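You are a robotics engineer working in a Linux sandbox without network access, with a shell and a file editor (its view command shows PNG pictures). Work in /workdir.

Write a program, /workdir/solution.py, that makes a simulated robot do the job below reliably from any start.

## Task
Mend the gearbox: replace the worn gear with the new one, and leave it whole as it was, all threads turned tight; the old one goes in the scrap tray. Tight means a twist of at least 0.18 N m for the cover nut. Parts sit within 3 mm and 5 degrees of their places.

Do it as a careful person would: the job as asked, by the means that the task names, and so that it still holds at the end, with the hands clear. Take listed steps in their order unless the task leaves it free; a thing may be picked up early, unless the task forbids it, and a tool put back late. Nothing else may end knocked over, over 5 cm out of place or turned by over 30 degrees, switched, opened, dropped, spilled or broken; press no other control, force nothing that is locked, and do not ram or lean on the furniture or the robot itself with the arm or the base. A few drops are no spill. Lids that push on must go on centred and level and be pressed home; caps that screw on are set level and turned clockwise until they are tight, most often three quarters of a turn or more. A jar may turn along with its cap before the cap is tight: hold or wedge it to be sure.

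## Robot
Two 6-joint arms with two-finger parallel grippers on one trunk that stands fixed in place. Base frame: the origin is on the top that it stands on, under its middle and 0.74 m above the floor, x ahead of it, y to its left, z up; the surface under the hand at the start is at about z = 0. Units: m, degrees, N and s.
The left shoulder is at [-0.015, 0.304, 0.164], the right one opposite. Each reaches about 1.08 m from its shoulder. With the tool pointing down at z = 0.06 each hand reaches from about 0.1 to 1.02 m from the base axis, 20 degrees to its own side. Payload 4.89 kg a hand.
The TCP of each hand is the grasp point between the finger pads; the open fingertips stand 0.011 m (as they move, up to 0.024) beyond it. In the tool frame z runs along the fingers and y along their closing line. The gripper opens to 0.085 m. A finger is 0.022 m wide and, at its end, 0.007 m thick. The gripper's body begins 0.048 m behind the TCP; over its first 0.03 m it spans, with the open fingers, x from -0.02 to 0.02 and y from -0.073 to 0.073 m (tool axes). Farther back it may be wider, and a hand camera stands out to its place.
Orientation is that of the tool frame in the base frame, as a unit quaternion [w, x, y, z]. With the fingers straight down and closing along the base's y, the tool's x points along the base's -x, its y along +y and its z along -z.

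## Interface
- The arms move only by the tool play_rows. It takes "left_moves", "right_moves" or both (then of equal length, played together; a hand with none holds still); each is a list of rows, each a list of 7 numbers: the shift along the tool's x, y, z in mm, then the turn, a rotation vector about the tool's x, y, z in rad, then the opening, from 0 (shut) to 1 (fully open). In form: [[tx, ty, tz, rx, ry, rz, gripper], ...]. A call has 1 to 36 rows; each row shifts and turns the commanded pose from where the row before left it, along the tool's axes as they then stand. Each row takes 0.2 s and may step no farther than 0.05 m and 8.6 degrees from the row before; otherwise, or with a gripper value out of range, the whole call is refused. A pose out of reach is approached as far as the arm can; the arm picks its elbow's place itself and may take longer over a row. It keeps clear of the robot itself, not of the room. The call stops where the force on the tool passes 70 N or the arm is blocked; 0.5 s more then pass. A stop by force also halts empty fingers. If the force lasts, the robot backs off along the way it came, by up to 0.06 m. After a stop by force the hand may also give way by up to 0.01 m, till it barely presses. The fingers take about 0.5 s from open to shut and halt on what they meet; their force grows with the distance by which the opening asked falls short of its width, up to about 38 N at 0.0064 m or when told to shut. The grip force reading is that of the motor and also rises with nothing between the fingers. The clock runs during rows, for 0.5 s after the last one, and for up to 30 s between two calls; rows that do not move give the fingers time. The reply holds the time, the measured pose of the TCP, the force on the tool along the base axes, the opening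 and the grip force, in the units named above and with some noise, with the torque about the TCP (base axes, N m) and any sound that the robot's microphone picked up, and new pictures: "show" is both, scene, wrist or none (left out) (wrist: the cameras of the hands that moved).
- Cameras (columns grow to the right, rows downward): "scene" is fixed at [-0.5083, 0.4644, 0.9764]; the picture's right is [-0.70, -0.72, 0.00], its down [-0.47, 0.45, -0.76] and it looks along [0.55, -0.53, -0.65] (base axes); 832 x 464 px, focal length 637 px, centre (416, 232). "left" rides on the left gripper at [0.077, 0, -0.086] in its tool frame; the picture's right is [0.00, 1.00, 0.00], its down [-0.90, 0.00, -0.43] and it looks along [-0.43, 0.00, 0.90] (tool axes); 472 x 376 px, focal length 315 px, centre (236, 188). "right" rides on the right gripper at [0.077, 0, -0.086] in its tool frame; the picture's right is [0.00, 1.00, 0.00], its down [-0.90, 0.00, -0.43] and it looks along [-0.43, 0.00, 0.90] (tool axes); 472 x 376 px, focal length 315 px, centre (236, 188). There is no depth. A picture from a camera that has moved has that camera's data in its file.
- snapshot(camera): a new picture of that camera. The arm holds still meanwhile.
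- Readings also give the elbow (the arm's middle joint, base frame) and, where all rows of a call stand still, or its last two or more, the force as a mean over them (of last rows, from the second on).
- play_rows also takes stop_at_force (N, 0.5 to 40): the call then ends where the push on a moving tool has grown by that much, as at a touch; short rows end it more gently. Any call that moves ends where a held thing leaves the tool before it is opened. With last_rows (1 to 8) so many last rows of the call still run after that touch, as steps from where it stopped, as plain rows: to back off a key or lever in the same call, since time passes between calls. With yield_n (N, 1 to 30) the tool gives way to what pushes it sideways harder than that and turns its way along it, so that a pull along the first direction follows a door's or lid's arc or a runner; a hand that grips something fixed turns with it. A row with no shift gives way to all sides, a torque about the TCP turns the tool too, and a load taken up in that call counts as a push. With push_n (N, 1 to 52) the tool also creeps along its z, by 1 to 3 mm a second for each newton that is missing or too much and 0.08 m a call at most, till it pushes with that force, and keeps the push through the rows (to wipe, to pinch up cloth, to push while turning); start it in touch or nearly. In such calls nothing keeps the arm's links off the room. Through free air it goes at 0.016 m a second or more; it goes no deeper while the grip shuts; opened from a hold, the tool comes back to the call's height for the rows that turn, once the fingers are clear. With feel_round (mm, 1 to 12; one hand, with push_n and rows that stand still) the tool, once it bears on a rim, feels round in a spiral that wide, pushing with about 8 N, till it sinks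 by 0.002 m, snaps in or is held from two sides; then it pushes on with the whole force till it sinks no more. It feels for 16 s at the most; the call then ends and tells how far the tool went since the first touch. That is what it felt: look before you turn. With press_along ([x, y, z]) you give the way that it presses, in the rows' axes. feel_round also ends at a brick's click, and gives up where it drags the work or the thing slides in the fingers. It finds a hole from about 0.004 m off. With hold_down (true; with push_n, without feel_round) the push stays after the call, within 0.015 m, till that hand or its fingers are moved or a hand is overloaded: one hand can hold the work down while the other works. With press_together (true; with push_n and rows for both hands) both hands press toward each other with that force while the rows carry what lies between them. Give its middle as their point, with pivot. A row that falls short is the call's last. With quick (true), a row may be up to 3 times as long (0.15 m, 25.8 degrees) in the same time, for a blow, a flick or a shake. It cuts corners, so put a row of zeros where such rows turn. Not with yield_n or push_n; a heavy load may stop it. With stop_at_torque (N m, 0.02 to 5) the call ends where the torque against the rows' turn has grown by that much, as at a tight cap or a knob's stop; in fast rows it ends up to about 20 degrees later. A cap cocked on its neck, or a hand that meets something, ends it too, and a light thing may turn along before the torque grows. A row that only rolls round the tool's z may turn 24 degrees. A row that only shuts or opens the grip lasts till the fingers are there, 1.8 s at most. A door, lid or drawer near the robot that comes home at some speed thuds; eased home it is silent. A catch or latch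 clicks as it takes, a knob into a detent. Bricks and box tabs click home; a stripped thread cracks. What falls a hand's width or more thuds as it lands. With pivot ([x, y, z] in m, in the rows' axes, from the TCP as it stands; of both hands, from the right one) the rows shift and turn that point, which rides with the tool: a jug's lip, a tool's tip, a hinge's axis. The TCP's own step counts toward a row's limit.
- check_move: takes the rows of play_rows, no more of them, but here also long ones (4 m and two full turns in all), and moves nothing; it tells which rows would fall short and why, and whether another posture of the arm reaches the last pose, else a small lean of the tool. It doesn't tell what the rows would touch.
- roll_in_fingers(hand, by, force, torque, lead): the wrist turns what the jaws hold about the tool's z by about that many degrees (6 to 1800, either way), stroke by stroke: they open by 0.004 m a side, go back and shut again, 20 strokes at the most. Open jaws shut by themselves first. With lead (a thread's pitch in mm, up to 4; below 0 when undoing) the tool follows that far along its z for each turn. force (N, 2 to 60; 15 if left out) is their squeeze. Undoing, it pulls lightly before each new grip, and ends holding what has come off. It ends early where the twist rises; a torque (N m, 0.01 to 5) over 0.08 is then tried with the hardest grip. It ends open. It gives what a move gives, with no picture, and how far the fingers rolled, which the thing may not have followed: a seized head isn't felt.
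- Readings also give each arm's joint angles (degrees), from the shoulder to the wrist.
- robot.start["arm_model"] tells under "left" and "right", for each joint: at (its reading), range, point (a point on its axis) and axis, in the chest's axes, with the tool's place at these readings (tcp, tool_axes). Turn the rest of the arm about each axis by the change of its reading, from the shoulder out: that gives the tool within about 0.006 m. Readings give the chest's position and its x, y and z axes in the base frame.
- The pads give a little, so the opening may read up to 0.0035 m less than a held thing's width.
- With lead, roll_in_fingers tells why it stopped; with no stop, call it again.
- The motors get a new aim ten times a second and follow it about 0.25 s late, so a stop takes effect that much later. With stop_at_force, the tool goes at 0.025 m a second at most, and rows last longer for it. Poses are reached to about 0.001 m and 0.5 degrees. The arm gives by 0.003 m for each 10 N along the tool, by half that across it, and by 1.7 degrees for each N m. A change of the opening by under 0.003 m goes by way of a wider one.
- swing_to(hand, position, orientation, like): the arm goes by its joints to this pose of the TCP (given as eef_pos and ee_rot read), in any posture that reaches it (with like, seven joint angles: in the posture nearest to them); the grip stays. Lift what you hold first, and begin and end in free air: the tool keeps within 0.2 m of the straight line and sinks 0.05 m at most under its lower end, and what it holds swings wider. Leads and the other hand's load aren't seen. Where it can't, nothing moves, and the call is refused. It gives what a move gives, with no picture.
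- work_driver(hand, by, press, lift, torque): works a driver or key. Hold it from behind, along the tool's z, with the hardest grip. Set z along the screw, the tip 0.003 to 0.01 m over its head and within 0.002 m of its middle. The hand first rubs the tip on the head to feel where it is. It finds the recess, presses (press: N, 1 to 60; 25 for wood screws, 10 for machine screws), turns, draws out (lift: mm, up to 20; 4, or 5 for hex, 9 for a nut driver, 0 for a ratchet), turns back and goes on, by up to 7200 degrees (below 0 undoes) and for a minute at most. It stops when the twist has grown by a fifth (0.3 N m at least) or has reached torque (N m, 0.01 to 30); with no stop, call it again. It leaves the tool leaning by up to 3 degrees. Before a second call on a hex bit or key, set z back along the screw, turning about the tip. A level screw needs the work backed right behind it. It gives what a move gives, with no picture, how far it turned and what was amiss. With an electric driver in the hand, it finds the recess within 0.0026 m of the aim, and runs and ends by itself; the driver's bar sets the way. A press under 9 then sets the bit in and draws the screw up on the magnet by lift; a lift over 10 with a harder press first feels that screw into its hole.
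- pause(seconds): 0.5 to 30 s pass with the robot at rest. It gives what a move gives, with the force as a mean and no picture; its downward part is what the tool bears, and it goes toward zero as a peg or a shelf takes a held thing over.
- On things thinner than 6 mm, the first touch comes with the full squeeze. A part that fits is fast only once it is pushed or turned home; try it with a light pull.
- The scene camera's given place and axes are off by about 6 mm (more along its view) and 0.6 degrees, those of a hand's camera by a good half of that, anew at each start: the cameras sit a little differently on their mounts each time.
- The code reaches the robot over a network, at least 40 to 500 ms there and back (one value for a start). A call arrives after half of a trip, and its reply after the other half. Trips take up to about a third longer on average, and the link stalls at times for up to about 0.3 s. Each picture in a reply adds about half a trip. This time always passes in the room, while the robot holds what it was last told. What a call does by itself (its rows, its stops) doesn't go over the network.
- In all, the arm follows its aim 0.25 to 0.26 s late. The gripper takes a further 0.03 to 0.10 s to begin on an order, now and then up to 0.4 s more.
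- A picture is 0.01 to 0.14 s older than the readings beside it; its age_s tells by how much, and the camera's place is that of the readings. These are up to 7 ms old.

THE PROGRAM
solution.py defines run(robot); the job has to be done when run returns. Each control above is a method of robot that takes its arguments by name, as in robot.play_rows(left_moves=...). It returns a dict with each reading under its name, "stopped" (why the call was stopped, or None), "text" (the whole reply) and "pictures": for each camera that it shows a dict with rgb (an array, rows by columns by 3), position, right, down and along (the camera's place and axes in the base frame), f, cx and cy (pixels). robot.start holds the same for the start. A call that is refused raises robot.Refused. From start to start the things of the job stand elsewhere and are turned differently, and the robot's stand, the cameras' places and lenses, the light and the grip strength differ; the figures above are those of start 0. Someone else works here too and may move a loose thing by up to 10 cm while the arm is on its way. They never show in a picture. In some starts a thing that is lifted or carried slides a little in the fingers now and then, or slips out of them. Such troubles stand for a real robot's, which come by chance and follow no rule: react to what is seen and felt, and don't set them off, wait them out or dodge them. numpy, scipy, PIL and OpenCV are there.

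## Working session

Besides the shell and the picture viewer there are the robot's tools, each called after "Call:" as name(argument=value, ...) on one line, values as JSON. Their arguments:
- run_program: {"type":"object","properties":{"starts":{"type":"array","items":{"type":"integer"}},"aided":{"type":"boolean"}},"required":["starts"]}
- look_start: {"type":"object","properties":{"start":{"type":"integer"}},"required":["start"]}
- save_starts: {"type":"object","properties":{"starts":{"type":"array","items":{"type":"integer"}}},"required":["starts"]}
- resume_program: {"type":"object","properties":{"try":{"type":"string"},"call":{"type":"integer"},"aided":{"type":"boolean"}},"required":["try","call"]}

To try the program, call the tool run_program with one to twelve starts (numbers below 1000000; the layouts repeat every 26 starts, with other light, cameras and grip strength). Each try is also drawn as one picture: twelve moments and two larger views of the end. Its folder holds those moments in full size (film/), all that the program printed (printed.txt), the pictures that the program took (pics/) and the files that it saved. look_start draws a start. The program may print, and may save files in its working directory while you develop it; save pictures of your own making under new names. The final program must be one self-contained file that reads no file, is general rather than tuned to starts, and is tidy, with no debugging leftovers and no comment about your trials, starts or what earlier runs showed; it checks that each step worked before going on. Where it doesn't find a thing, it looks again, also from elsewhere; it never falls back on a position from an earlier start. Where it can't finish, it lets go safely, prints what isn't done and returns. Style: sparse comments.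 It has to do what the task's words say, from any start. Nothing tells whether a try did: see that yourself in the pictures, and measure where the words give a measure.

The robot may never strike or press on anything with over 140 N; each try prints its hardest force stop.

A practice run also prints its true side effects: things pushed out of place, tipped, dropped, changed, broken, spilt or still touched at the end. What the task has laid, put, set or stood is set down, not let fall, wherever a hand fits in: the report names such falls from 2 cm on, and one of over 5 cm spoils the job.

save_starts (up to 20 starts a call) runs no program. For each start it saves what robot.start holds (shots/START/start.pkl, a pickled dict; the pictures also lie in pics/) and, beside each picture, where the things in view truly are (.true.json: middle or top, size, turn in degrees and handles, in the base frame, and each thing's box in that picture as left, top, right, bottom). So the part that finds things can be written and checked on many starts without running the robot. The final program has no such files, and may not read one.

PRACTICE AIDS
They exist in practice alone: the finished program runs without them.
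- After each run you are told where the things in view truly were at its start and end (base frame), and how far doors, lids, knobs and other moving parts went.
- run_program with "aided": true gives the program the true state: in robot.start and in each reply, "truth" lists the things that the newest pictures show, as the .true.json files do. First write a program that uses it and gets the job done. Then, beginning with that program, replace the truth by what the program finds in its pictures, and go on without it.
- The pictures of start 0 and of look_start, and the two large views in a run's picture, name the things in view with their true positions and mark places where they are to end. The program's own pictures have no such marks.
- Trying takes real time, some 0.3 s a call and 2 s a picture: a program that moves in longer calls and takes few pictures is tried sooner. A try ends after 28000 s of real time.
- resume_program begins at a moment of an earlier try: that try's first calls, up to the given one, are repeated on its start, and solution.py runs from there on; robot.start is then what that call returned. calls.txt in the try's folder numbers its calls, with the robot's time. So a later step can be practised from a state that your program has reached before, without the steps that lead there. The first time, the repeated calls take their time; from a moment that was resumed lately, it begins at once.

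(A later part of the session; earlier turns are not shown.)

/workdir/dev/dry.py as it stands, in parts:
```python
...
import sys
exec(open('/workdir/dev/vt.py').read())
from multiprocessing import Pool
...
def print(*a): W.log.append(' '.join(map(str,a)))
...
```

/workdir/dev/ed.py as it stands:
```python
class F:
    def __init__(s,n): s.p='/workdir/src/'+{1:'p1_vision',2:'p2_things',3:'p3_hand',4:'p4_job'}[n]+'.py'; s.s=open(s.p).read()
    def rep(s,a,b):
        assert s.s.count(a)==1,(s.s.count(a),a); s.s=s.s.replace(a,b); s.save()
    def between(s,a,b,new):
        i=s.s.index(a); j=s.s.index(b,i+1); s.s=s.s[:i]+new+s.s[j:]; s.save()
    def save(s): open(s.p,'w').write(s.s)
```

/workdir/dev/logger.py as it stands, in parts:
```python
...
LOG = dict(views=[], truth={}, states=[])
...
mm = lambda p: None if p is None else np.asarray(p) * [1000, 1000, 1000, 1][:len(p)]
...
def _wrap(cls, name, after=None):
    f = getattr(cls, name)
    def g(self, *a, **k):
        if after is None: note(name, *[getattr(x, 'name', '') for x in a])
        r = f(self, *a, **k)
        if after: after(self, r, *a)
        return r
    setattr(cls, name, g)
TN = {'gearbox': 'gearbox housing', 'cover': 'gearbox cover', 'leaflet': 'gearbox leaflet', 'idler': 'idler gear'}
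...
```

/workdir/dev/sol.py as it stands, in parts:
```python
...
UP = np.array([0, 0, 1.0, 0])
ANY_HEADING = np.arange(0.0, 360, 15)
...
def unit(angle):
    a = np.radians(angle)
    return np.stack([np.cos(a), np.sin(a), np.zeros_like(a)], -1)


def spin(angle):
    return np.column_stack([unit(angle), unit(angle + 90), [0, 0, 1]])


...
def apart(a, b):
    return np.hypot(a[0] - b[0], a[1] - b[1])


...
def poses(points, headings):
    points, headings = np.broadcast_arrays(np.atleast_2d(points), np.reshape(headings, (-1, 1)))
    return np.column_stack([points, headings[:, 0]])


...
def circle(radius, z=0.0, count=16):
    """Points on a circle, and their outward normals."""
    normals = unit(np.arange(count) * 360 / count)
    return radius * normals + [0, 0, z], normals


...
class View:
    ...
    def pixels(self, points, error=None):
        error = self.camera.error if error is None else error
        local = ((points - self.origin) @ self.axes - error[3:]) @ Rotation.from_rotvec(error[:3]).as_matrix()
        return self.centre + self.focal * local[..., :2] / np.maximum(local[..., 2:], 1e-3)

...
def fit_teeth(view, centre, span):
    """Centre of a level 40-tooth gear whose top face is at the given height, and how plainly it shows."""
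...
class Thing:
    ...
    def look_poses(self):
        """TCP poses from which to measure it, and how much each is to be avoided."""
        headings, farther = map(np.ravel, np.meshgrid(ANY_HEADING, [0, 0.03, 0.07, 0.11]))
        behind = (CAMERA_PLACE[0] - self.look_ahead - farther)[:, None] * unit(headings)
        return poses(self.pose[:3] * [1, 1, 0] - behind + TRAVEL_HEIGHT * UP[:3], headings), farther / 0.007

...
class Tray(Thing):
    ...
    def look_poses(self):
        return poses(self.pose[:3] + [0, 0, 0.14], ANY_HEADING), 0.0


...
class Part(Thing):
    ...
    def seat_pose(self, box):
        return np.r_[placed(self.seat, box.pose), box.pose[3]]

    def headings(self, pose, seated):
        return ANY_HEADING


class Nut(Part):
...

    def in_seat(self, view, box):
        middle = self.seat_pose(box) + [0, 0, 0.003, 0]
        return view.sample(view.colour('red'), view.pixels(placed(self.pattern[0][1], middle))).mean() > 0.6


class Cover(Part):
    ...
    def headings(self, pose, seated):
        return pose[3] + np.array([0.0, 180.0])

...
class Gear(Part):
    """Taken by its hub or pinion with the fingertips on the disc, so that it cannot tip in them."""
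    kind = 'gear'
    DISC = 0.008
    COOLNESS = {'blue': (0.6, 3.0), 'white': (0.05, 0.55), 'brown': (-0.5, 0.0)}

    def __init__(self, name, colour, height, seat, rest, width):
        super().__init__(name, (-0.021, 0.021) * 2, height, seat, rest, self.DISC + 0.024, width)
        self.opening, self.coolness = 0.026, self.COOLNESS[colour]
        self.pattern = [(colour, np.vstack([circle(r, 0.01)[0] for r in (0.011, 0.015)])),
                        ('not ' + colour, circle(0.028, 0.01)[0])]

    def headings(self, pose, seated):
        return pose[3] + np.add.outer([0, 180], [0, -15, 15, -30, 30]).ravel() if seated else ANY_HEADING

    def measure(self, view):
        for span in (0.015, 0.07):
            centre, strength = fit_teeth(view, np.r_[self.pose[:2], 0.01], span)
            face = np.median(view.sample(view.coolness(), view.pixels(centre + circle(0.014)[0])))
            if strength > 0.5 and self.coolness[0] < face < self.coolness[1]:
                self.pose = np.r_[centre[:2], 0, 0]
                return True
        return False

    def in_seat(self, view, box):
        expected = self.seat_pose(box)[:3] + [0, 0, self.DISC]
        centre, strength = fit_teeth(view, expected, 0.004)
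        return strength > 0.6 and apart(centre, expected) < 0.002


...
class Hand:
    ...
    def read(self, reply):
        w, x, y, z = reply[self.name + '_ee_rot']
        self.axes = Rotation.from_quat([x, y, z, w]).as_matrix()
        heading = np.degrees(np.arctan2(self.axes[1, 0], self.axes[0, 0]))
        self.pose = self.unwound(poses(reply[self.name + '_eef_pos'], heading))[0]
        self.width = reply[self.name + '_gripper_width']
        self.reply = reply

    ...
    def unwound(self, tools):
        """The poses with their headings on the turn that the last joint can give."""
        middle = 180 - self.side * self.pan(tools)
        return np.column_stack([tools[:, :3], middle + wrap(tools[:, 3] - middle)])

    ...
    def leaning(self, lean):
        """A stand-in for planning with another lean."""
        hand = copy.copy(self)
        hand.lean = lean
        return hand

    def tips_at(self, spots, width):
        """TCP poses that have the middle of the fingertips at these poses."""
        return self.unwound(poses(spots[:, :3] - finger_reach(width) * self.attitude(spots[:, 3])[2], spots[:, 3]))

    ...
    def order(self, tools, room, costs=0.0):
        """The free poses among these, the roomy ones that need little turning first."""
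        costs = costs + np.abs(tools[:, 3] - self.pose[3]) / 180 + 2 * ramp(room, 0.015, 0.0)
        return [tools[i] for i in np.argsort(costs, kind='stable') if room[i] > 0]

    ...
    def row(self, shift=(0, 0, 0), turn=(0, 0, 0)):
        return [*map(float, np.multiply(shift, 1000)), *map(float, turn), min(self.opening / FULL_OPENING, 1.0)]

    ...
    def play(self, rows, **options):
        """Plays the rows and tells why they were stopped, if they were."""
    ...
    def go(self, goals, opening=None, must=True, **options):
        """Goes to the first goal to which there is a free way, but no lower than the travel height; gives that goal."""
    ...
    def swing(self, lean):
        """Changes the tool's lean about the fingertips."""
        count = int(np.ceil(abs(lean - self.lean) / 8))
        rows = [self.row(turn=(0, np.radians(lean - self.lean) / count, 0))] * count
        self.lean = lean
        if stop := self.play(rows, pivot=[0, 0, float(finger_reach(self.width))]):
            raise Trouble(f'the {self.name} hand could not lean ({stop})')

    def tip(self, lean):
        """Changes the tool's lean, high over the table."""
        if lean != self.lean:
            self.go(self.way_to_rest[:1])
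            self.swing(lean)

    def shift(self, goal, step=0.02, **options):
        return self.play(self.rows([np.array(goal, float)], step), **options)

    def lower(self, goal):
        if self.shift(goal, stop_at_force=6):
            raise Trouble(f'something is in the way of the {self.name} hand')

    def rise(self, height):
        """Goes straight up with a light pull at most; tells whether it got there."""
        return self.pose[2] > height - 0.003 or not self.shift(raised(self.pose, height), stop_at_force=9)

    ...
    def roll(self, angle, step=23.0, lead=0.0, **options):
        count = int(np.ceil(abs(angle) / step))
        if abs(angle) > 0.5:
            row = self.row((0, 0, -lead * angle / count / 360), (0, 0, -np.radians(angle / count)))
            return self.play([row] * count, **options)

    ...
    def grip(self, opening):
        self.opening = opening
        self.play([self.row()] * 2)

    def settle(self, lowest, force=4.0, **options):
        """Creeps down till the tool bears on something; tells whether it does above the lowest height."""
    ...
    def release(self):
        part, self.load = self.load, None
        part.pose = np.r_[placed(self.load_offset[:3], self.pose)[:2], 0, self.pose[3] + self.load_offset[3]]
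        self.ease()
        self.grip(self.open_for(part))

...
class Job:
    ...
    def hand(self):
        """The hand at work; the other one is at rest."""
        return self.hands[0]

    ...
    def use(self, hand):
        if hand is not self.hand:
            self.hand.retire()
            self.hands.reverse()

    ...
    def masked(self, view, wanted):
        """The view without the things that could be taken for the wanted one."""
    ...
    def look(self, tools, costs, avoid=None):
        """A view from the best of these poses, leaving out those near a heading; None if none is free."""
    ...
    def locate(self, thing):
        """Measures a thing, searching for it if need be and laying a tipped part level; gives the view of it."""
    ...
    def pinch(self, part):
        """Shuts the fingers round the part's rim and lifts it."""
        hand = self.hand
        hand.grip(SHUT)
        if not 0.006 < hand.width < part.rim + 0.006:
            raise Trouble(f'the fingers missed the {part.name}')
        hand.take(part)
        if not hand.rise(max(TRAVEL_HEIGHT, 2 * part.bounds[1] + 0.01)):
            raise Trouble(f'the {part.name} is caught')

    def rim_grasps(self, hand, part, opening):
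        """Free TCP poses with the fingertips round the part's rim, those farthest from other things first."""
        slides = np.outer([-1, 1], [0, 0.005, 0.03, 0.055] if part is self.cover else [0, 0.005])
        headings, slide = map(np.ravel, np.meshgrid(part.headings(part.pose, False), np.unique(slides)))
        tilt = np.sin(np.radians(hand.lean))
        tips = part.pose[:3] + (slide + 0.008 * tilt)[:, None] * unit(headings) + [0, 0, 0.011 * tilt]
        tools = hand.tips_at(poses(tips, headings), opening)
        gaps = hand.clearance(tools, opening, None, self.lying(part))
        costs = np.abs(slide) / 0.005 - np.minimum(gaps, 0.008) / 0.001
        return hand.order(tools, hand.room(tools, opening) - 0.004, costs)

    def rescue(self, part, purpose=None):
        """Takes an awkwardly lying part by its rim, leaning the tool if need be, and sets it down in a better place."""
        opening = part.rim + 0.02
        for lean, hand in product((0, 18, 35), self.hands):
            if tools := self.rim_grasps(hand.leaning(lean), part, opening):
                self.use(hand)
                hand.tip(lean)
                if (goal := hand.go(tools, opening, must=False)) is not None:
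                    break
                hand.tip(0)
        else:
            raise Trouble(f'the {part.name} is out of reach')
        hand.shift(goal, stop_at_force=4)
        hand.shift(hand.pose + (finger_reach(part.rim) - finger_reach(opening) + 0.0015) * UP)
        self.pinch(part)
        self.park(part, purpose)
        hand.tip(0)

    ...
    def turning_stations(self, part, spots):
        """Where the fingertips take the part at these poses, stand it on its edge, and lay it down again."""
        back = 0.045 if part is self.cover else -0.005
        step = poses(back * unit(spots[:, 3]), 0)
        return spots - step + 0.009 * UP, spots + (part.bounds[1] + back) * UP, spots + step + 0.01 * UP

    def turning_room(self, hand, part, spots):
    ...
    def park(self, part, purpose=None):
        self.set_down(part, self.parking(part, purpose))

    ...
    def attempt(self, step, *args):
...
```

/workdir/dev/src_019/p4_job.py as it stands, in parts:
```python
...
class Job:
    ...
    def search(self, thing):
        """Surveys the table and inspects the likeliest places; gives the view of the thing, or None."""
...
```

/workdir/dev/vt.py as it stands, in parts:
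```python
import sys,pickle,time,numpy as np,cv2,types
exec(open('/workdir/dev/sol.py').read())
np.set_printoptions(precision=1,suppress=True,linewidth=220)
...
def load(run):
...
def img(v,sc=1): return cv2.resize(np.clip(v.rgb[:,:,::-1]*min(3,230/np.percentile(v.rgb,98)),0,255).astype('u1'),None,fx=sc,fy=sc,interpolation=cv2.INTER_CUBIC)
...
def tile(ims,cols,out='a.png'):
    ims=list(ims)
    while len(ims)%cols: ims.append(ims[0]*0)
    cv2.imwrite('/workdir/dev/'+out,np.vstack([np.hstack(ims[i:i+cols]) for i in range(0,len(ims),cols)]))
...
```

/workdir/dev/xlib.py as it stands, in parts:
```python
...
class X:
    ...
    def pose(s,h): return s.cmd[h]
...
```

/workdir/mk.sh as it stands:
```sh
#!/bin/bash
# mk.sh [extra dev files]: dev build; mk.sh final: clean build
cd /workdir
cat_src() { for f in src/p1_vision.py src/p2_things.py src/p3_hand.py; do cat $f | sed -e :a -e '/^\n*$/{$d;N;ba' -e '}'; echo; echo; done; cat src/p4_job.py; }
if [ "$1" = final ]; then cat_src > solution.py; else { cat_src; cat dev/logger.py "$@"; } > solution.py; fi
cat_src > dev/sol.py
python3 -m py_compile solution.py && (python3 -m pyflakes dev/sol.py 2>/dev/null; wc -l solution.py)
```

```bash
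cd /workdir; cat /tmp/dry_b.txt; for s in 3 4 5 8; do echo "== $s"; awk '/DROP put_on new/{c=1} c' runs/032_start$s/trace.txt | grep -E -A1 "^pinch|!!|^rescue" | grep -v "^--" | cut -c1-130 | head -22; done
```

```text
ok 155 of 156 least gaps [0.8 1.6 4.7 5.5 7.6 8.7] strokes [320. 320. 320. 320.] rows [1127.5 1851. ] moved: 181 drop: 133 rescue: 46 backed: 6 no free: 0 out of reach: 6
gap 1 286 0 right [ 327.1 -163.8   23.   -75. ] 27 ['put_on', 'fetch', 'grasp', 'align', 'shift', 'play']
gap 2 237 3 right [349.8 -23.8  27.  -30. ] 27 ['put_on', 'fetch', 'grasp', 'align', 'shift', 'play']
gap 5 242 8 left [329.8 -11.3  27.   30. ] 32 ['put_on', 'fetch', 'grasp', 'align', 'shift', 'play']
gap 6 233 25 left [345.8 -24.7  27.   45. ] 32 ['put_on', 'fetch', 'grasp', 'align', 'shift', 'play']
333 21 drop worn gear [ -14.5 -220.8    0.    98.1] | Trouble: the worn gear slipped out of the fingers. | moved worn gear [ -33.1 -288.1    0.    89.3] | Trouble: the fingers missed the worn gear. | rescue worn gear | Trouble: the worn gear is out of reach.
== 3
!! DROP put_on new gear at 39 box frame [-4.9 48.6 10. ] tilt 145
   #204 401s r r3  [209.1   4.3 104.6] az126.5 t0.1 F [0.0, 0.5, 0.1] T -0.02 w0.0 
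!! Trouble: the new gear slipped out of the fingers.
recover
rescue new gear
use right
pinch new gear
   #238 551s r r2  [274.6  -9.   25.5] az-149.7 t0.2 F [0.23, 0.06, 0.24] T 0.0 w39.1 
!! upright new gear False 49.3 true tilt 147
rescue new gear 
use right
pinch new gear
   #262 609s r r2  [309.7 223.7  24.6] az-44.9 t0.4 F [-0.3, -0.17, 1.92] T 0.04 w18.2 
!! Trouble: the new gear is not to be found.
recover
!! Trouble: the new gear is not to be found.
recover
!!    self.fetch(part, self.box)
    ~~~~~~~~~~^^^^^^^^^^^^^^^^
!! clock 1030.9 calls 388 cpu 311
== 4
!! DROP put_on new gear at 39 box frame [-14.1  57.7  10. ] tilt 156
   #219 419s r r3  [203.9  10.9 100.1] az112.2 t0.5 F [-0.8, 1.3, -0.1] T 0.02 w0.0 
!! Trouble: the new gear slipped out of the fingers.
recover
!! upright new gear False 41.8 true tilt 180
rescue new gear 
use right
pinch new gear
   #252 515s r r2  [267.6  -3.7  24.3] az-164.9 t0.6 F [-0.01, 0.11, 0.31] T -0.01 w38.4 
!! upright new gear False 41.8 true tilt 180
turn_over new gear
pinch new gear
   #276 574s r r2  [260.8 203.8  23.8] az90.0 t46.3 F [0.14, -0.06, -0.16] T 0.0 w38.5 
pinch new gear
   #283 591s r r2  [261.6 199.7  31.2] az89.9 t46.2 F [-0.02, 0.02, 0.08] T 0.0 w38.4 
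!! upright new gear True 31.8 true tilt 0
approach new gear gearbox
!! upright cover nut True 38.1 true tilt 0
approach cover nut gearbox
!! Trouble: the cover nut slipped out of the fingers.
recover
!! upright cover nut True 38.0 true tilt 0
== 5
!! DROP put_on new gear at 29 box frame [-19.5  24.1  26. ] tilt 145
   #192 355s l r3  [155.2   3.5 101.1] az61.8 t0.3 F [0.5, 1.7, -0.8] T -0.02 w0.0 
!! Trouble: the new gear slipped out of the fingers.
recover
rescue new gear
use left
pinch new gear
   #204 396s l r2  [158.9 -30.4  39.7] az150.2 t0.1 F [0.3, 0.02, 0.26] T -0.02 w28.6 
rescue new gear
use left
pinch new gear
   #227 466s l r2  [ 192.5 -110.8   24.5] az-45.2 t0.3 F [-0.13, 0.05, -0.04] T -0.01 w37.5 
!! Trouble: the new gear slipped out of the fingers.
recover
!! Trouble: the new gear is not to be found.
recover
!! Trouble: the new gear is not to be found.
recover
!! Trouble: the new gear is not to be found.
recover
!! tep.__name__, *[x.name for x in a]); return _att2(self, step, *a)
                                                                            ~~~~~^^^^^^^^^^^^^^^^
== 8
!! DROP put_on new gear at 65 box frame [-104.   -72.2   10. ] tilt 144
   #206 447s r r3  [184.6  58.1  99.3] az-102.8 t0.4 F [-0.4, -0.5, 0.0] T 0.0 w0.2 
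!! Trouble: the new gear slipped out of the fingers.
recover
rescue new gear
use right
pinch new gear
!! MOVED spares tray by call 236 [ 19. -24.]
   #236 564s r r2  [129.3  99.2  29.1] az-14.5 t0.5 F [0.17, 0.68, 0.2] T 0.15 w20.5 
!! MOVED spares tray by call 239 [ 136. -301.]
!! MOVED gearbox leaflet by call 239 [28. -4.]
   #239 575s r r17  [ 281.9 -209.3  102.3] az-0.1 t0.5 F [0.3, -0.1, -0.5] T 0.02 w20.5 
!! MOVED spares tray by call 252 [12.  5.]
   #252 612s r r16 show=wrist [ 278.1 -151.7   99.2] az-90.2 t0.1 F [1.1, 0.9, -0.1] T 0.0 w85.2 
!! Trouble: the new gear is not to be found.
recover
!! Trouble: the new gear is not to be found.
recover
!!    self.fetch(part, self.box)
    ~~~~~~~~~~^^^^^^^^^^^^^^^^
!! clock 1212.1 calls 390 cpu 394
```

```bash
cd /workdir; cat > dev/m6.py <<'EOF'
# lean the new gear, then try to press it level
def peek(h, part):
    L = h.robot.r.snapshot(camera=h.name); T = next((t for t in L.get('truth') or [] if t['name'] == part.name), None)
    return T and (T['tilt'], np.array(T['centre']))
def main(job):
    job.attempt(job.get_ready); job.attempt(job.check_cameras); part = job.new
    job.locate(part); job.rescue(part, 'turning'); job.locate(part)
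    spots = poses(part.pose[:3], part.headings(part.pose, False))
    job.use(hand := max(job.hands, key=lambda hand: job.turning_room(hand, part, spots).max()))
    spot = hand.go(hand.order(hand.unwound(spots), job.turning_room(hand, part, spots)), part.rim + 0.014)
    first, middle, last = job.turning_stations(part, spot[None])
    for start, end, lean in ((first, middle, -43), (middle, last + 0.004 * UP, -10)):
        hand.swing(46); hand.lower(hand.tips_at(start, part.rim)[0]); job.pinch(part); hand.swing(lean)
        hand.shift(hand.tips_at(end, part.rim)[0], stop_at_force=4); hand.release()
    hand.rise(0.08); hand.swing(0); H = spot[3]
    for turn, off, op in ((0, (0, 0), .026), (45, (0, 0), .026), (90, (0, 0), .026), (0, (.004, 0), .026), (0, (-.004, 0), .026), (90, (.004, 0), .026), (90, (-.004, 0), .026), (45, (-.004, 0.004), .026), (0, (0, 0), .012), (90, (0, 0), .012)):
        hand.grip(0.056); hand.shift(np.r_[hand.pose[:2], 0.08, H]); t, c = peek(hand, part)
        if t > 170:
            hand.shift(np.r_[c[:2], 0.05, H]); hand.shift(np.r_[c[:2], 0.026, H]); job.pinch(part); hand.swing(-32)
            hand.shift(hand.tips_at(poses(spot[:3] + [0, 0, .004], H), part.rim)[0], stop_at_force=3); hand.release(); hand.rise(0.08); hand.swing(0); t, c = peek(hand, part)
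        hand.grip(op); hand.shift(np.r_[c[:2] + (spin(H) @ [*off, 0])[:2], 0.08, hand.unwound(poses(c, H + turn))[0, 3]])
        hand.shift(np.r_[hand.pose[:2], 0.056, hand.pose[3]], stop_at_force=4)
        hand.settle(0.028, 6, yield_n=1); z = hand.pose[2]
        hand.play([hand.row()] * 10, push_n=6, yield_n=1); z2 = hand.pose[2]
        hand.rise(0.08); hand.grip(.056); t2, c2 = peek(hand, part)
        print(turn, off, op, 'tilt', t, '->', t2, 'z %.1f %.1f' % (z * 1e3, z2 * 1e3), 'moved', mm(c2 - c))
EOF
./mk.sh dev/m6.py
```

```text
1579 solution.py
```

Call:
run_program(starts=[18], aided=true)

```text
start 18: the program ran to its end; ended at 407 s after 207 calls; force stops 0; side effects: none; picture: runs/033_start18/film.png
truly, at the start (base frame, m): gearbox housing middle [0.195, -0.067, 0.029], turned -83.0 degrees; new gear middle [0.079, -0.049, 0.009], turned 76.0 degrees; gearbox cover middle [0.197, -0.085, 0.04], turned -83.0 degrees; cover nut middle [0.197, -0.085, 0.054], turned -83.0 degrees; scrap tray top [0.153, -0.259, 0.004], turned -99.0 degrees; gearbox leaflet middle [0.461, -0.086, 0.133], turned -95.0 degrees; green patch lead middle [0.385, -0.51, 0.003]; red patch lead middle [0.385, -0.48, 0.003]; green jack plug middle [0.538, -0.509, 0.006], turned -90.0 degrees; red jack plug middle [0.538, -0.481, 0.006], turned -90.0 degrees; spares tray middle [0.166, 0.15, 0.006], turned -84.0 degrees
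truly, at the end (base frame, m): 
0 (0, 0) 0.026 tilt 145 -> 145 z 48.2 47.4 moved [0. 1. 0.]
45 (0, 0) 0.026 tilt 145 -> 145 z 37.8 36.4 moved [ 5. -1.  0.]
90 (0, 0) 0.026 tilt 145 -> 145 z 35.8 35.1 moved [-3.  3.  0.]
0 (0.004, 0) 0.026 tilt 145 -> 145 z 47.9 47.1 moved [0. 2. 0.]
0 (-0.004, 0) 0.026 tilt 145 -> 180 z 46.6 44.8 moved [ 0. -6. -1.]
90 (0.004, 0) 0.026 tilt 145 -> 180 z 41.4 41.0 moved [ 0.  6. -1.]
90 (-0.004, 0) 0.026 tilt 145 -> 145 z 36.7 35.4 moved [1. 0. 0.]
45 (-0.004, 0.004) 0.026 tilt 145 -> 145 z 38.6 37.6 moved [-2.  1.  0.]
Traceback (most recent call last):
  File "solution.py", line 1541, in run
    try: main(Job(rb))
         ~~~~^^^^^^^^^
  File "solution.py", line 1578, in main
    hand.rise(0.08); hand.grip(.056); t2, c2 = peek(hand, part)
                                      ^^^^^^
TypeError: cannot unpack non-iterable NoneType object

clock 406.4 calls 187 cpu 27
```

```bash
cd /workdir; python3 - <<'EOF'
import glob,re,numpy as np
for f in sorted(glob.glob('/workdir/runs/0*/trace.txt')):
    L=open(f).read().split('\n'); box=None; step=''
    for i,l in enumerate(L):
        m=re.search(r'measure gearbox True \[([^\]]*)\]',l)
        if m: box=np.array(m.group(1).split(),float)
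        if l.startswith('== STEP'): step=l.split()[2]
        if 'slipped' in l and not any('DROP' in x for x in L[i-3:i]) and box is not None:
            p=L[i-1]; m=re.search(r'\[([^\]]*)\]',p); q=np.array(m.group(1).split(),float) if m and len(m.group(1).split())==3 else None
            if q is None: continue
            a=np.radians(box[3]); d=q[:2]-box[:2]
            print(f.split('/')[-2],step,l[16:26],'box frame %4.0f %4.0f z %3.0f'%(d@[np.cos(a),np.sin(a)],d@[-np.sin(a),np.cos(a)],q[2]),re.search(r' r\d+',p).group(0),(re.search(r'in row \d+',p) or [''])[0])
EOF
```

```text
016_start46 put_on idler slip box frame  -48  -70 z 118  r33 in row 17
016_start46 put_on cover slip box frame -147   78 z 110  r16 in row 8
020_start79 take_off cover nut  box frame   11   56 z 101  r1 
020_start79 take_off cover slip box frame  -17  -20 z 100  r1 
020_start80 take_off cover nut  box frame   46   55 z  99  r1 
020_start80 take_off cover slip box frame   52   24 z  96  r1 
020_start80 take_off idler slip box frame   56  -38 z 100  r1 
020_start81 take_off cover nut  box frame   -5  -55 z 102  r1 
020_start86 take_off cover nut  box frame    4   17 z 102  r1 
020_start87 take_off idler slip box frame  -54   31 z 100  r1 
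020_start89 take_off cover slip box frame   17   -6 z  99  r1 
020_start90 take_off cover slip box frame   59  -26 z 100  r1 
020_start90 discard worn gear  box frame   33   22 z 101  r1 
020_start92 take_off cover slip box frame   17   17 z 102  r1 
020_start92 discard worn gear  box frame   56    2 z 100  r1 
021_start80 put_on cover slip box frame  166 -102 z 100  r14 in row 7
021_start93 take_off cover slip box frame  105  147 z  40  r4 in row 4
022_start101 put_on new gear s box frame  -27    1 z  98  r19 in row 19
022_start82 take_off cover slip box frame  196   16 z  56  r4 in row 4
023_start103 put_on cover slip box frame  166  257 z  99  r19 in row 8
023_start106 take_off idler slip box frame    1   -0 z  75  r2 in row 2
027_start214 put_on idler slip box frame  -14   17 z  99  r15 in row 14
028_start222 discard worn gear  box frame  122    3 z  99  r12 in row 9
028_start224 put_on cover nut  box frame  -10  -59 z  98  r17 in row 15
032_start4 put_on cover nut  box frame  -17  122 z 101  r36 
032_start5 put_on new gear s box frame   45   95 z  24  r4 
032_start8 take_off cover nut  box frame   53  108 z  46  r4 in row 4
```

```bash
cd /workdir; export OMP_NUM_THREADS=1; cat > dev/t53.py <<'EOF'
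exec(open('/workdir/dev/vt.py').read().replace("exec(open('/workdir/dev/sol.py').read())","exec(open('/workdir/dev/sol.py').read().replace('def fit_teeth(view, centre, span):','def fit_teeth(view, centre, span, tilt=(0,0,0)):').replace('ring = circle(0.0198, count=160)[0]','ring = Rotation.from_rotvec(tilt,degrees=True).apply(circle(0.0198, count=160)[0])'))"))
ims=[]
for s in (3,5,8):
    d,V=load('032_start%d'%s); k=0
    for v in V:
        T=next((t for t in v.e['truth'] or [] if t['name']=='new gear'),None)
        if not T or not 140<T['tilt']<150 or v.e['tool'][2]>.12 or apart(v.origin,T['centre'])>.05: continue
        c=np.r_[T['centre'][:2],T['centre'][2]+.0086]; t0=time.time()
        F=[fit_teeth(v,c,.01,35*unit(float(a))) for a in range(0,360,15)]; S=np.array([f[1] for f in F]); b=S.argmax()
        print(s,v.n,'head %4.0f'%v.heading,'level %.2f'%fit_teeth(v,np.r_[c[:2],.01],.012)[1],'best',b*15,'%.2f'%S[b],'opp %.2f'%np.roll(S,12)[[b-1,b,(b+1)%24]].max(),'side %.2f'%np.roll(S,6)[b],mm(F[b][0]-c),'%.1fs'%(time.time()-t0))
        p=v.pixels(c).astype(int); im=cv2.copyMakeBorder(img(v),200,200,200,200,0); ims.append(cv2.resize(im[p[1]+140:p[1]+260,p[0]+140:p[0]+260],(200,200),interpolation=cv2.INTER_CUBIC)); k+=1
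        if k==5: break
tile(ims,6)
EOF
python3 dev/t53.py
```

```text
3 211 head  360 level 0.24 best 240 0.26 opp 0.25 side 0.24 [-10.1   1.6   0. ] 1.6s
3 221 head   90 level 0.60 best 105 0.94 opp 0.50 side 0.38 [5.  1.7 0. ] 2.3s
3 227 head  165 level 0.48 best 105 0.92 opp 0.50 side 0.44 [5.4 1.3 0. ] 1.9s
3 229 head  315 level 0.59 best 105 0.95 opp 0.45 side 0.48 [4.8 1.8 0. ] 1.6s
3 231 head  315 level 0.54 best 105 0.95 opp 0.55 side 0.50 [4.8 1.7 0. ] 1.5s
5 197 head  -15 level 0.38 best 315 0.90 opp 0.46 side 0.42 [-3.8 -3.3  0. ] 1.0s
5 199 head  135 level 0.35 best 315 0.62 opp 0.38 side 0.39 [-3.2 -2.9  0. ] 1.0s
5 214 head  120 level 0.52 best 285 0.59 opp 0.43 side 0.42 [-4.9 -1.3  0. ] 1.1s
5 216 head  120 level 0.52 best 285 0.64 opp 0.48 side 0.46 [-5.  -1.8  0. ] 1.1s
5 220 head  150 level 0.52 best 285 0.82 opp 0.43 side 0.45 [-4.5 -1.6  0. ] 1.1s
8 211 head  165 level 0.11 best 345 0.11 opp 0.11 side 0.11 [ 9.8 -7.1  0. ] 1.1s
8 223 head   90 level 0.61 best 225 0.64 opp 0.43 side 0.42 [-3.5  3.7  0. ] 1.3s
8 229 head  195 level 0.49 best 225 0.75 opp 0.46 side 0.36 [-3.2  3.   0. ] 1.1s
8 231 head  345 level 0.44 best 225 0.69 opp 0.47 side 0.42 [-3.2  3.6  0. ] 1.1s
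```

View /workdir/dev/a.png

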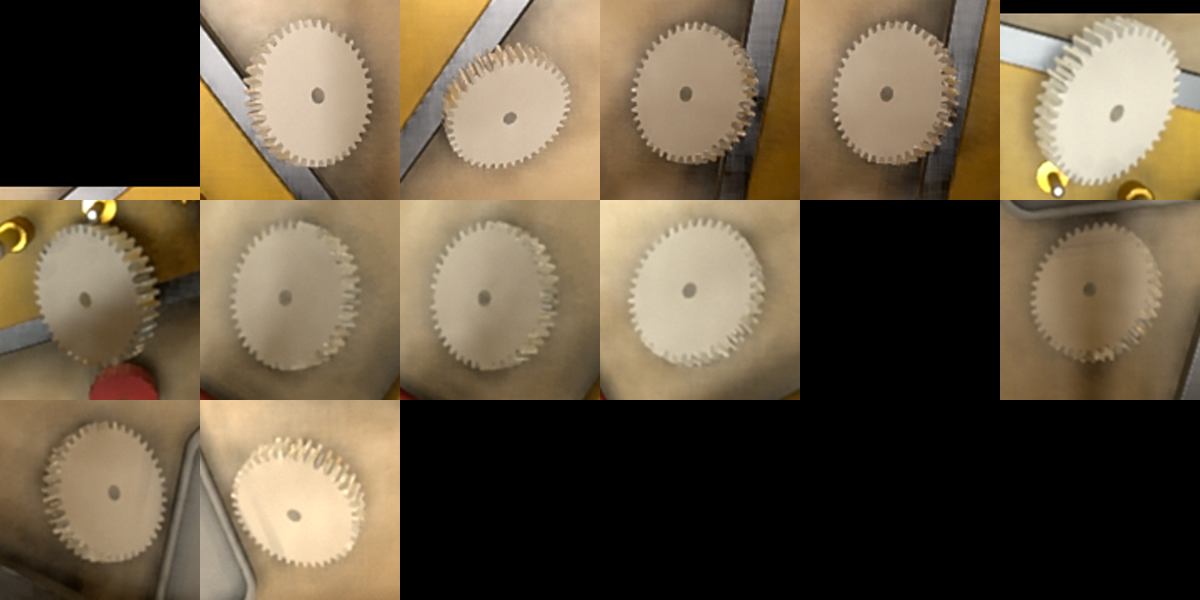

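```bash
cd /workdir; export OMP_NUM_THREADS=1; cat > /tmp/e.py <<'EOF'
exec(open('/workdir/dev/ed.py').read())
f=F(1)
f.rep('''def fit_teeth(view, centre, span):
    """Centre of a level 40-tooth gear whose top face is at the given height, and how plainly it shows."""
    ring = circle(0.0198, count=160)[0]''','''def fit_teeth(view, centre, span, tilt=(0, 0, 0)):
    """Centre of a 40-tooth gear's top face at the given height, and how plainly it shows."""
    ring = Rotation.from_rotvec(np.radians(tilt)).apply(circle(0.0198, count=160)[0])''')
f=F(2)
f.rep("    DISC = 0.008\n","    DISC, SLOPE = 0.008, 35\n")
f.rep('''    def in_seat(self, view, box):
        expected = self.seat_pose(box)[:3] + [0, 0, self.DISC]''','''    def uphill(self, view):
        """The heading in which the gear rises if it lies upside down and leans on its hub, else None."""
        middle = np.r_[self.pose[:2], 0.0186]
        fits = {heading: fit_teeth(view, middle, 0.014, self.SLOPE * unit(heading - 90)) for heading in ANY_HEADING}
        heading = max(fits, key=lambda heading: fits[heading][1])
        centre, strength = fits[heading]
        if strength < max(0.55, *(fit_teeth(view, np.r_[middle[:2], z], 0.014)[1] for z in (0.01, 0.018))):
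            return None
        self.pose = np.r_[(centre + 0.0023 * unit(heading))[:2], 0, 0]
        return heading

    def in_seat(self, view, box):
        expected = self.seat_pose(box)[:3] + [0, 0, self.DISC]''')
f=F(4)
f.rep("if not 0.006 < hand.width < part.rim + 0.006:","if not 0.65 * part.rim < hand.width < part.rim + 0.006:")
f.rep("def rim_grasps(self, hand, part, opening):","def rim_grasps(self, hand, part, opening, headings):")
f.rep("np.meshgrid(part.headings(part.pose, False), np.unique(slides))","np.meshgrid(headings, np.unique(slides))")
f.rep('''        opening = part.rim + 0.02
        for lean, hand in product((0, 18, 35), self.hands):
            if tools := self.rim_grasps(hand.leaning(lean), part, opening):''','''        opening, headings, slope = part.rim + 0.02, part.headings(part.pose, False), 0
        if part.kind == 'gear' and (view := self.look(*part.look_poses())):
            if (uphill := part.uphill(self.masked(view, part))) is not None:
                headings, slope = [uphill], part.SLOPE
        for lean, hand in product((0, 18, 35), self.hands):
            if tools := self.rim_grasps(hand.leaning(lean), part, opening, headings):''')
f.rep('''        self.pinch(part)
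        self.park(part, purpose)''','''        self.pinch(part)
        hand.tip(lean - slope)
        self.park(part, purpose)''')
EOF
python3 /tmp/e.py; cat > dev/m6.py <<'EOF'
# lean the new gear, then set it right
for _n in ('turn_over', 'set_right', 'pinch'): _wrap(Job, _n)
_wrap(Job, 'upright', lambda j, r, part: print('upright', part.name, r, '%.1f' % (j.hand.pose[2] * 1000), 'true tilt', LOG['truth'][TN.get(part.name, part.name)]['tilt']))
_wrap(Gear, 'uphill', lambda p, r, v: print('uphill', r, 'true tilt', LOG['truth'][TN.get(p.name, p.name)]['tilt']))
def main(job):
    job.attempt(job.get_ready); job.attempt(job.check_cameras); part = job.new
    job.locate(part); job.rescue(part, 'turning'); job.locate(part)
    for k in range(2):
        spots = poses(part.pose[:3], part.headings(part.pose, False))
        job.use(hand := max(job.hands, key=lambda hand: job.turning_room(hand, part, spots).max()))
        spot = hand.go(hand.order(hand.unwound(spots), job.turning_room(hand, part, spots)), part.rim + 0.014)
        first, middle, last = job.turning_stations(part, spot[None])
        for start, end, lean in ((first, middle, -43), (middle, last + 0.004 * UP, -10)):
            hand.swing(46); hand.lower(hand.tips_at(start, part.rim)[0]); job.pinch(part); hand.swing(lean)
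            hand.shift(hand.tips_at(end, part.rim)[0], stop_at_force=4); hand.release()
        hand.rise(0.1); hand.swing(0); part.fallen = True
        job.attempt(job.set_right, part); job.locate(part)
EOF
./mk.sh dev/m6.py
```

```text
1585 solution.py
```

Call:
run_program(starts=[18,3,6], aided=true)

```text
start 18: the program ran to its end; ended at 924 s after 323 calls; force stops 0; side effects: none; picture: runs/034_start18/film.png
truly, at the start (base frame, m): gearbox housing middle [0.195, -0.067, 0.029], turned -83.0 degrees; new gear middle [0.079, -0.049, 0.009], turned 76.0 degrees; gearbox cover middle [0.197, -0.085, 0.04], turned -83.0 degrees; cover nut middle [0.197, -0.085, 0.054], turned -83.0 degrees; scrap tray top [0.153, -0.259, 0.004], turned -99.0 degrees; gearbox leaflet middle [0.461, -0.086, 0.133], turned -95.0 degrees; green patch lead middle [0.385, -0.51, 0.003]; red patch lead middle [0.385, -0.48, 0.003]; green jack plug middle [0.538, -0.509, 0.006], turned -90.0 degrees; red jack plug middle [0.538, -0.481, 0.006], turned -90.0 degrees; spares tray middle [0.166, 0.15, 0.006], turned -84.0 degrees
truly, at the end (base frame, m): gearbox housing middle [0.195, -0.067, 0.029], turned -83.0 degrees; new gear middle [0.287, 0.128, 0.019], turned 165.0 degrees; gearbox cover middle [0.197, -0.085, 0.04], turned -83.0 degrees; cover nut middle [0.197, -0.085, 0.054], turned -83.0 degrees; scrap tray top [0.153, -0.259, 0.004], turned -99.0 degrees
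uphill None true tilt 0
upright new gear False 48.0 true tilt 146
uphill None true tilt 145
Trouble: the fingers missed the new gear.
Trouble: the new gear is not to be found.
Trouble: the new gear is not to be found.
Trouble: the new gear is not to be found.
Trouble: the new gear is not to be found.
Trouble: the new gear is not to be found.
Traceback (most recent call last):
  File "solution.py", line 1556, in run
    try: main(Job(rb))
         ~~~~^^^^^^^^^
  File "solution.py", line 1585, in main
    job.attempt(job.set_right, part); job.locate(part)
    ~~~~~~~~~~~^^^^^^^^^^^^^^^^^^^^^
  File "solution.py", line 1547, in _attempt
    return _att(self, step, *a)
  File "solution.py", line 1453, in attempt
    raise Trouble('giving up')
<run_path>.Trouble: giving up

clock 924.1 calls 323 cpu 260

start 3: the program ran to its end; ended at 1211 s after 423 calls; force stops 0; side effects: none; picture: runs/034_start3/film.png
truly, at the start (base frame, m): gearbox housing middle [0.218, -0.031, 0.029], turned -54.0 degrees; new gear middle [0.182, 0.151, 0.013], turned 158.0 degrees; gearbox cover middle [0.228, -0.046, 0.04], turned -54.0 degrees; cover nut middle [0.228, -0.046, 0.054], turned -54.0 degrees; scrap tray top [0.183, -0.23, 0.004], turned -80.0 degrees; red jack plug middle [0.538, -0.431, 0.006], turned -90.0 degrees; green jack plug middle [0.538, -0.459, 0.006], turned -90.0 degrees; red patch lead middle [0.385, -0.43, 0.003]; green patch lead middle [0.385, -0.46, 0.003]; gearbox leaflet middle [0.466, -0.014, 0.133], turned -98.0 degrees; white jack plug middle [0.538, 0.411, 0.006], turned -90.0 degrees; yellow jack plug middle [0.538, 0.441, 0.006], turned -90.0 degrees; blue jack plug middle [0.538, 0.471, 0.006], turned -90.0 degrees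; white patch lead middle [0.385, 0.41, 0.003]; scrap tray middle [0.183, -0.23, 0.006], turned -80.0 degrees
truly, at the end (base frame, m): gearbox housing middle [0.218, -0.031, 0.029], turned -54.0 degrees; new gear middle [0.253, 0.165, 0.018], turned -178.0 degrees; gearbox cover middle [0.228, -0.046, 0.04], turned -54.0 degrees; cover nut middle [0.228, -0.046, 0.054], turned -54.0 degrees; scrap tray top [0.183, -0.23, 0.004], turned -80.0 degrees
uphill None true tilt 0
MOVED spares tray by call 53 [  0. -10.]
MOVED spares tray by call 56 [-6.  0.]
upright new gear False 49.5 true tilt 145
uphill 90.0 true tilt 145
uphill 315.0 true tilt 145
upright new gear False 41.7 true tilt 180
Trouble: the right hand has no free way.
upright new gear False 41.7 true tilt 180
uphill None true tilt 180
upright new gear False 41.7 true tilt 180
Trouble: the fingers missed the new gear.
Trouble: the new gear is not to be found.
Trouble: the new gear is not to be found.
Trouble: the new gear is not to be found.
Trouble: the new gear is not to be found.
Traceback (most recent call last):
  File "solution.py", line 1556, in run
    try: main(Job(rb))
         ~~~~^^^^^^^^^
  File "solution.py", line 1585, in main
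    job.attempt(job.set_right, part); job.locate(part)
    ~~~~~~~~~~~^^^^^^^^^^^^^^^^^^^^^
  File "solution.py", line 1547, in _attempt
    return _att(self, step, *a)
  File "solution.py", line 1453, in attempt
    raise Trouble('giving up')
<run_path>.Trouble: giving up

clock 1210.5 calls 423 cpu 349

start 6: the program ran to its end; ended at 133 s after 54 calls; force stops 0; side effects: gear first is still touched; picture: runs/034_start6/film.png
truly, at the start (base frame, m): gearbox housing middle [0.166, -0.003, 0.029], turned 98.0 degrees; new gear middle [0.029, -0.159, 0.013], turned 124.0 degrees; gearbox cover middle [0.164, 0.015, 0.04], turned 98.0 degrees; cover nut middle [0.164, 0.015, 0.054], turned 98.0 degrees; scrap tray top [0.036, 0.221, 0.004], turned 102.0 degrees
truly, at the end (base frame, m): gearbox housing middle [0.166, -0.003, 0.029], turned 98.0 degrees; new gear middle [0.029, -0.159, 0.013], turned 124.0 degrees; gearbox cover middle [0.164, 0.015, 0.04], turned 98.0 degrees; cover nut middle [0.164, 0.015, 0.054], turned 98.0 degrees; worn gear middle [0.167, -0.011, 0.028], turned 98.0 degrees; scrap tray top [0.036, 0.221, 0.004], turned 102.0 degrees; spares tray middle [0.055, -0.198, 0.006], turned 88.0 degrees; gearbox leaflet middle [-0.204, 0.006, 0.133], turned 76.0 degrees; white patch lead middle [-0.185, -0.41, 0.003]; yellow patch lead middle [-0.185, -0.44, 0.003]; blue patch lead middle [-0.185, -0.47, 0.003]; scrap tray middle [0.036, 0.221, 0.006], turned 102.0 degrees; white jack plug middle [-0.338, -0.411, 0.006], turned 90.0 degrees
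uphill None true tilt 0
Traceback (most recent call last):
  File "solution.py", line 1556, in run
    try: main(Job(rb))
         ~~~~^^^^^^^^^
  File "solution.py", line 1575, in main
    job.locate(part); job.rescue(part, 'turning'); job.locate(part)
                      ~~~~~~~~~~^^^^^^^^^^^^^^^^^
  File "solution.py", line 1504, in g
    r = f(self, *a, **k)
  File "solution.py", line 1135, in rescue
    self.pinch(part)
    ~~~~~~~~~~^^^^^^
  File "solution.py", line 1504, in g
    r = f(self, *a, **k)
  File "solution.py", line 1102, in pinch
    raise Trouble(f'the fingers missed the {part.name}')
<run_path>.Trouble: the fingers missed the new gear

clock 133.2 calls 54 cpu 20
```

```bash
cd /workdir; ls; ls src dev | head -120; wc -l src/*; cat mk.sh
```

```text
__pycache__
dev
mk.sh
pics
runs
shots
solution.py
src
start0
dev:
a.png
b.png
c.png
d.png
dry.py
dry1.py
dry2.py
e1.py
e2.py
e3.py
e4.py
e5.py
e6.py
e7.py
e8.py
e9.py
ed.py
final_025.py
kin.py
lay.py
lay2.pkl
layouts.pkl
logger.py
m0.png
m1.py
m12.png
m18.png
m2.py
m24.png
m3.py
m4.py
m5.py
m6.png
m6.py
mkres.py
mont.py
mr.py
mx.py
pts.pkl
sheet.py
sol.py
src_019
src_021
src_023
src_027
src_028
src_028pre
src_031
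t1.py
t10.py
t11.py
t12.py
t13.py
t14.py
t15.py
t16.py
t17.py
t18.py
t19.py
t2.py
t20.py
t21.py
t22.py
t23.py
t24.py
t25.py
t26.py
t27.py
t28.py
t29.py
t3.py
t30.py
t31.py
t32.py
t33.py
t34.py
t35.py
t36.py
t37.py
t38.py
t39.py
t4.py
t40.py
t41.py
t42.py
t43.py
t44.py
t45.py
t46.py
t5.py
t50.py
t51.py
t52.py
t53.py
t6.py
t7.py
t8.py
t9.py
vt.py
xlib.py

src:
p1_vision.py
p2_things.py
p3_hand.py
p4_job.py
  292 src/p1_vision.py
  231 src/p2_things.py
  346 src/p3_hand.py
  602 src/p4_job.py
 1471 total
#!/bin/bash
# mk.sh [extra dev files]: dev build; mk.sh final: clean build
cd /workdir
cat_src() { for f in src/p1_vision.py src/p2_things.py src/p3_hand.py; do cat $f | sed -e :a -e '/^\n*$/{$d;N;ba' -e '}'; echo; echo; done; cat src/p4_job.py; }
if [ "$1" = final ]; then cat_src > solution.py; else { cat_src; cat dev/logger.py "$@"; } > solution.py; fi
cat_src > dev/sol.py
python3 -m py_compile solution.py && (python3 -m pyflakes dev/sol.py 2>/dev/null; wc -l solution.py)
```

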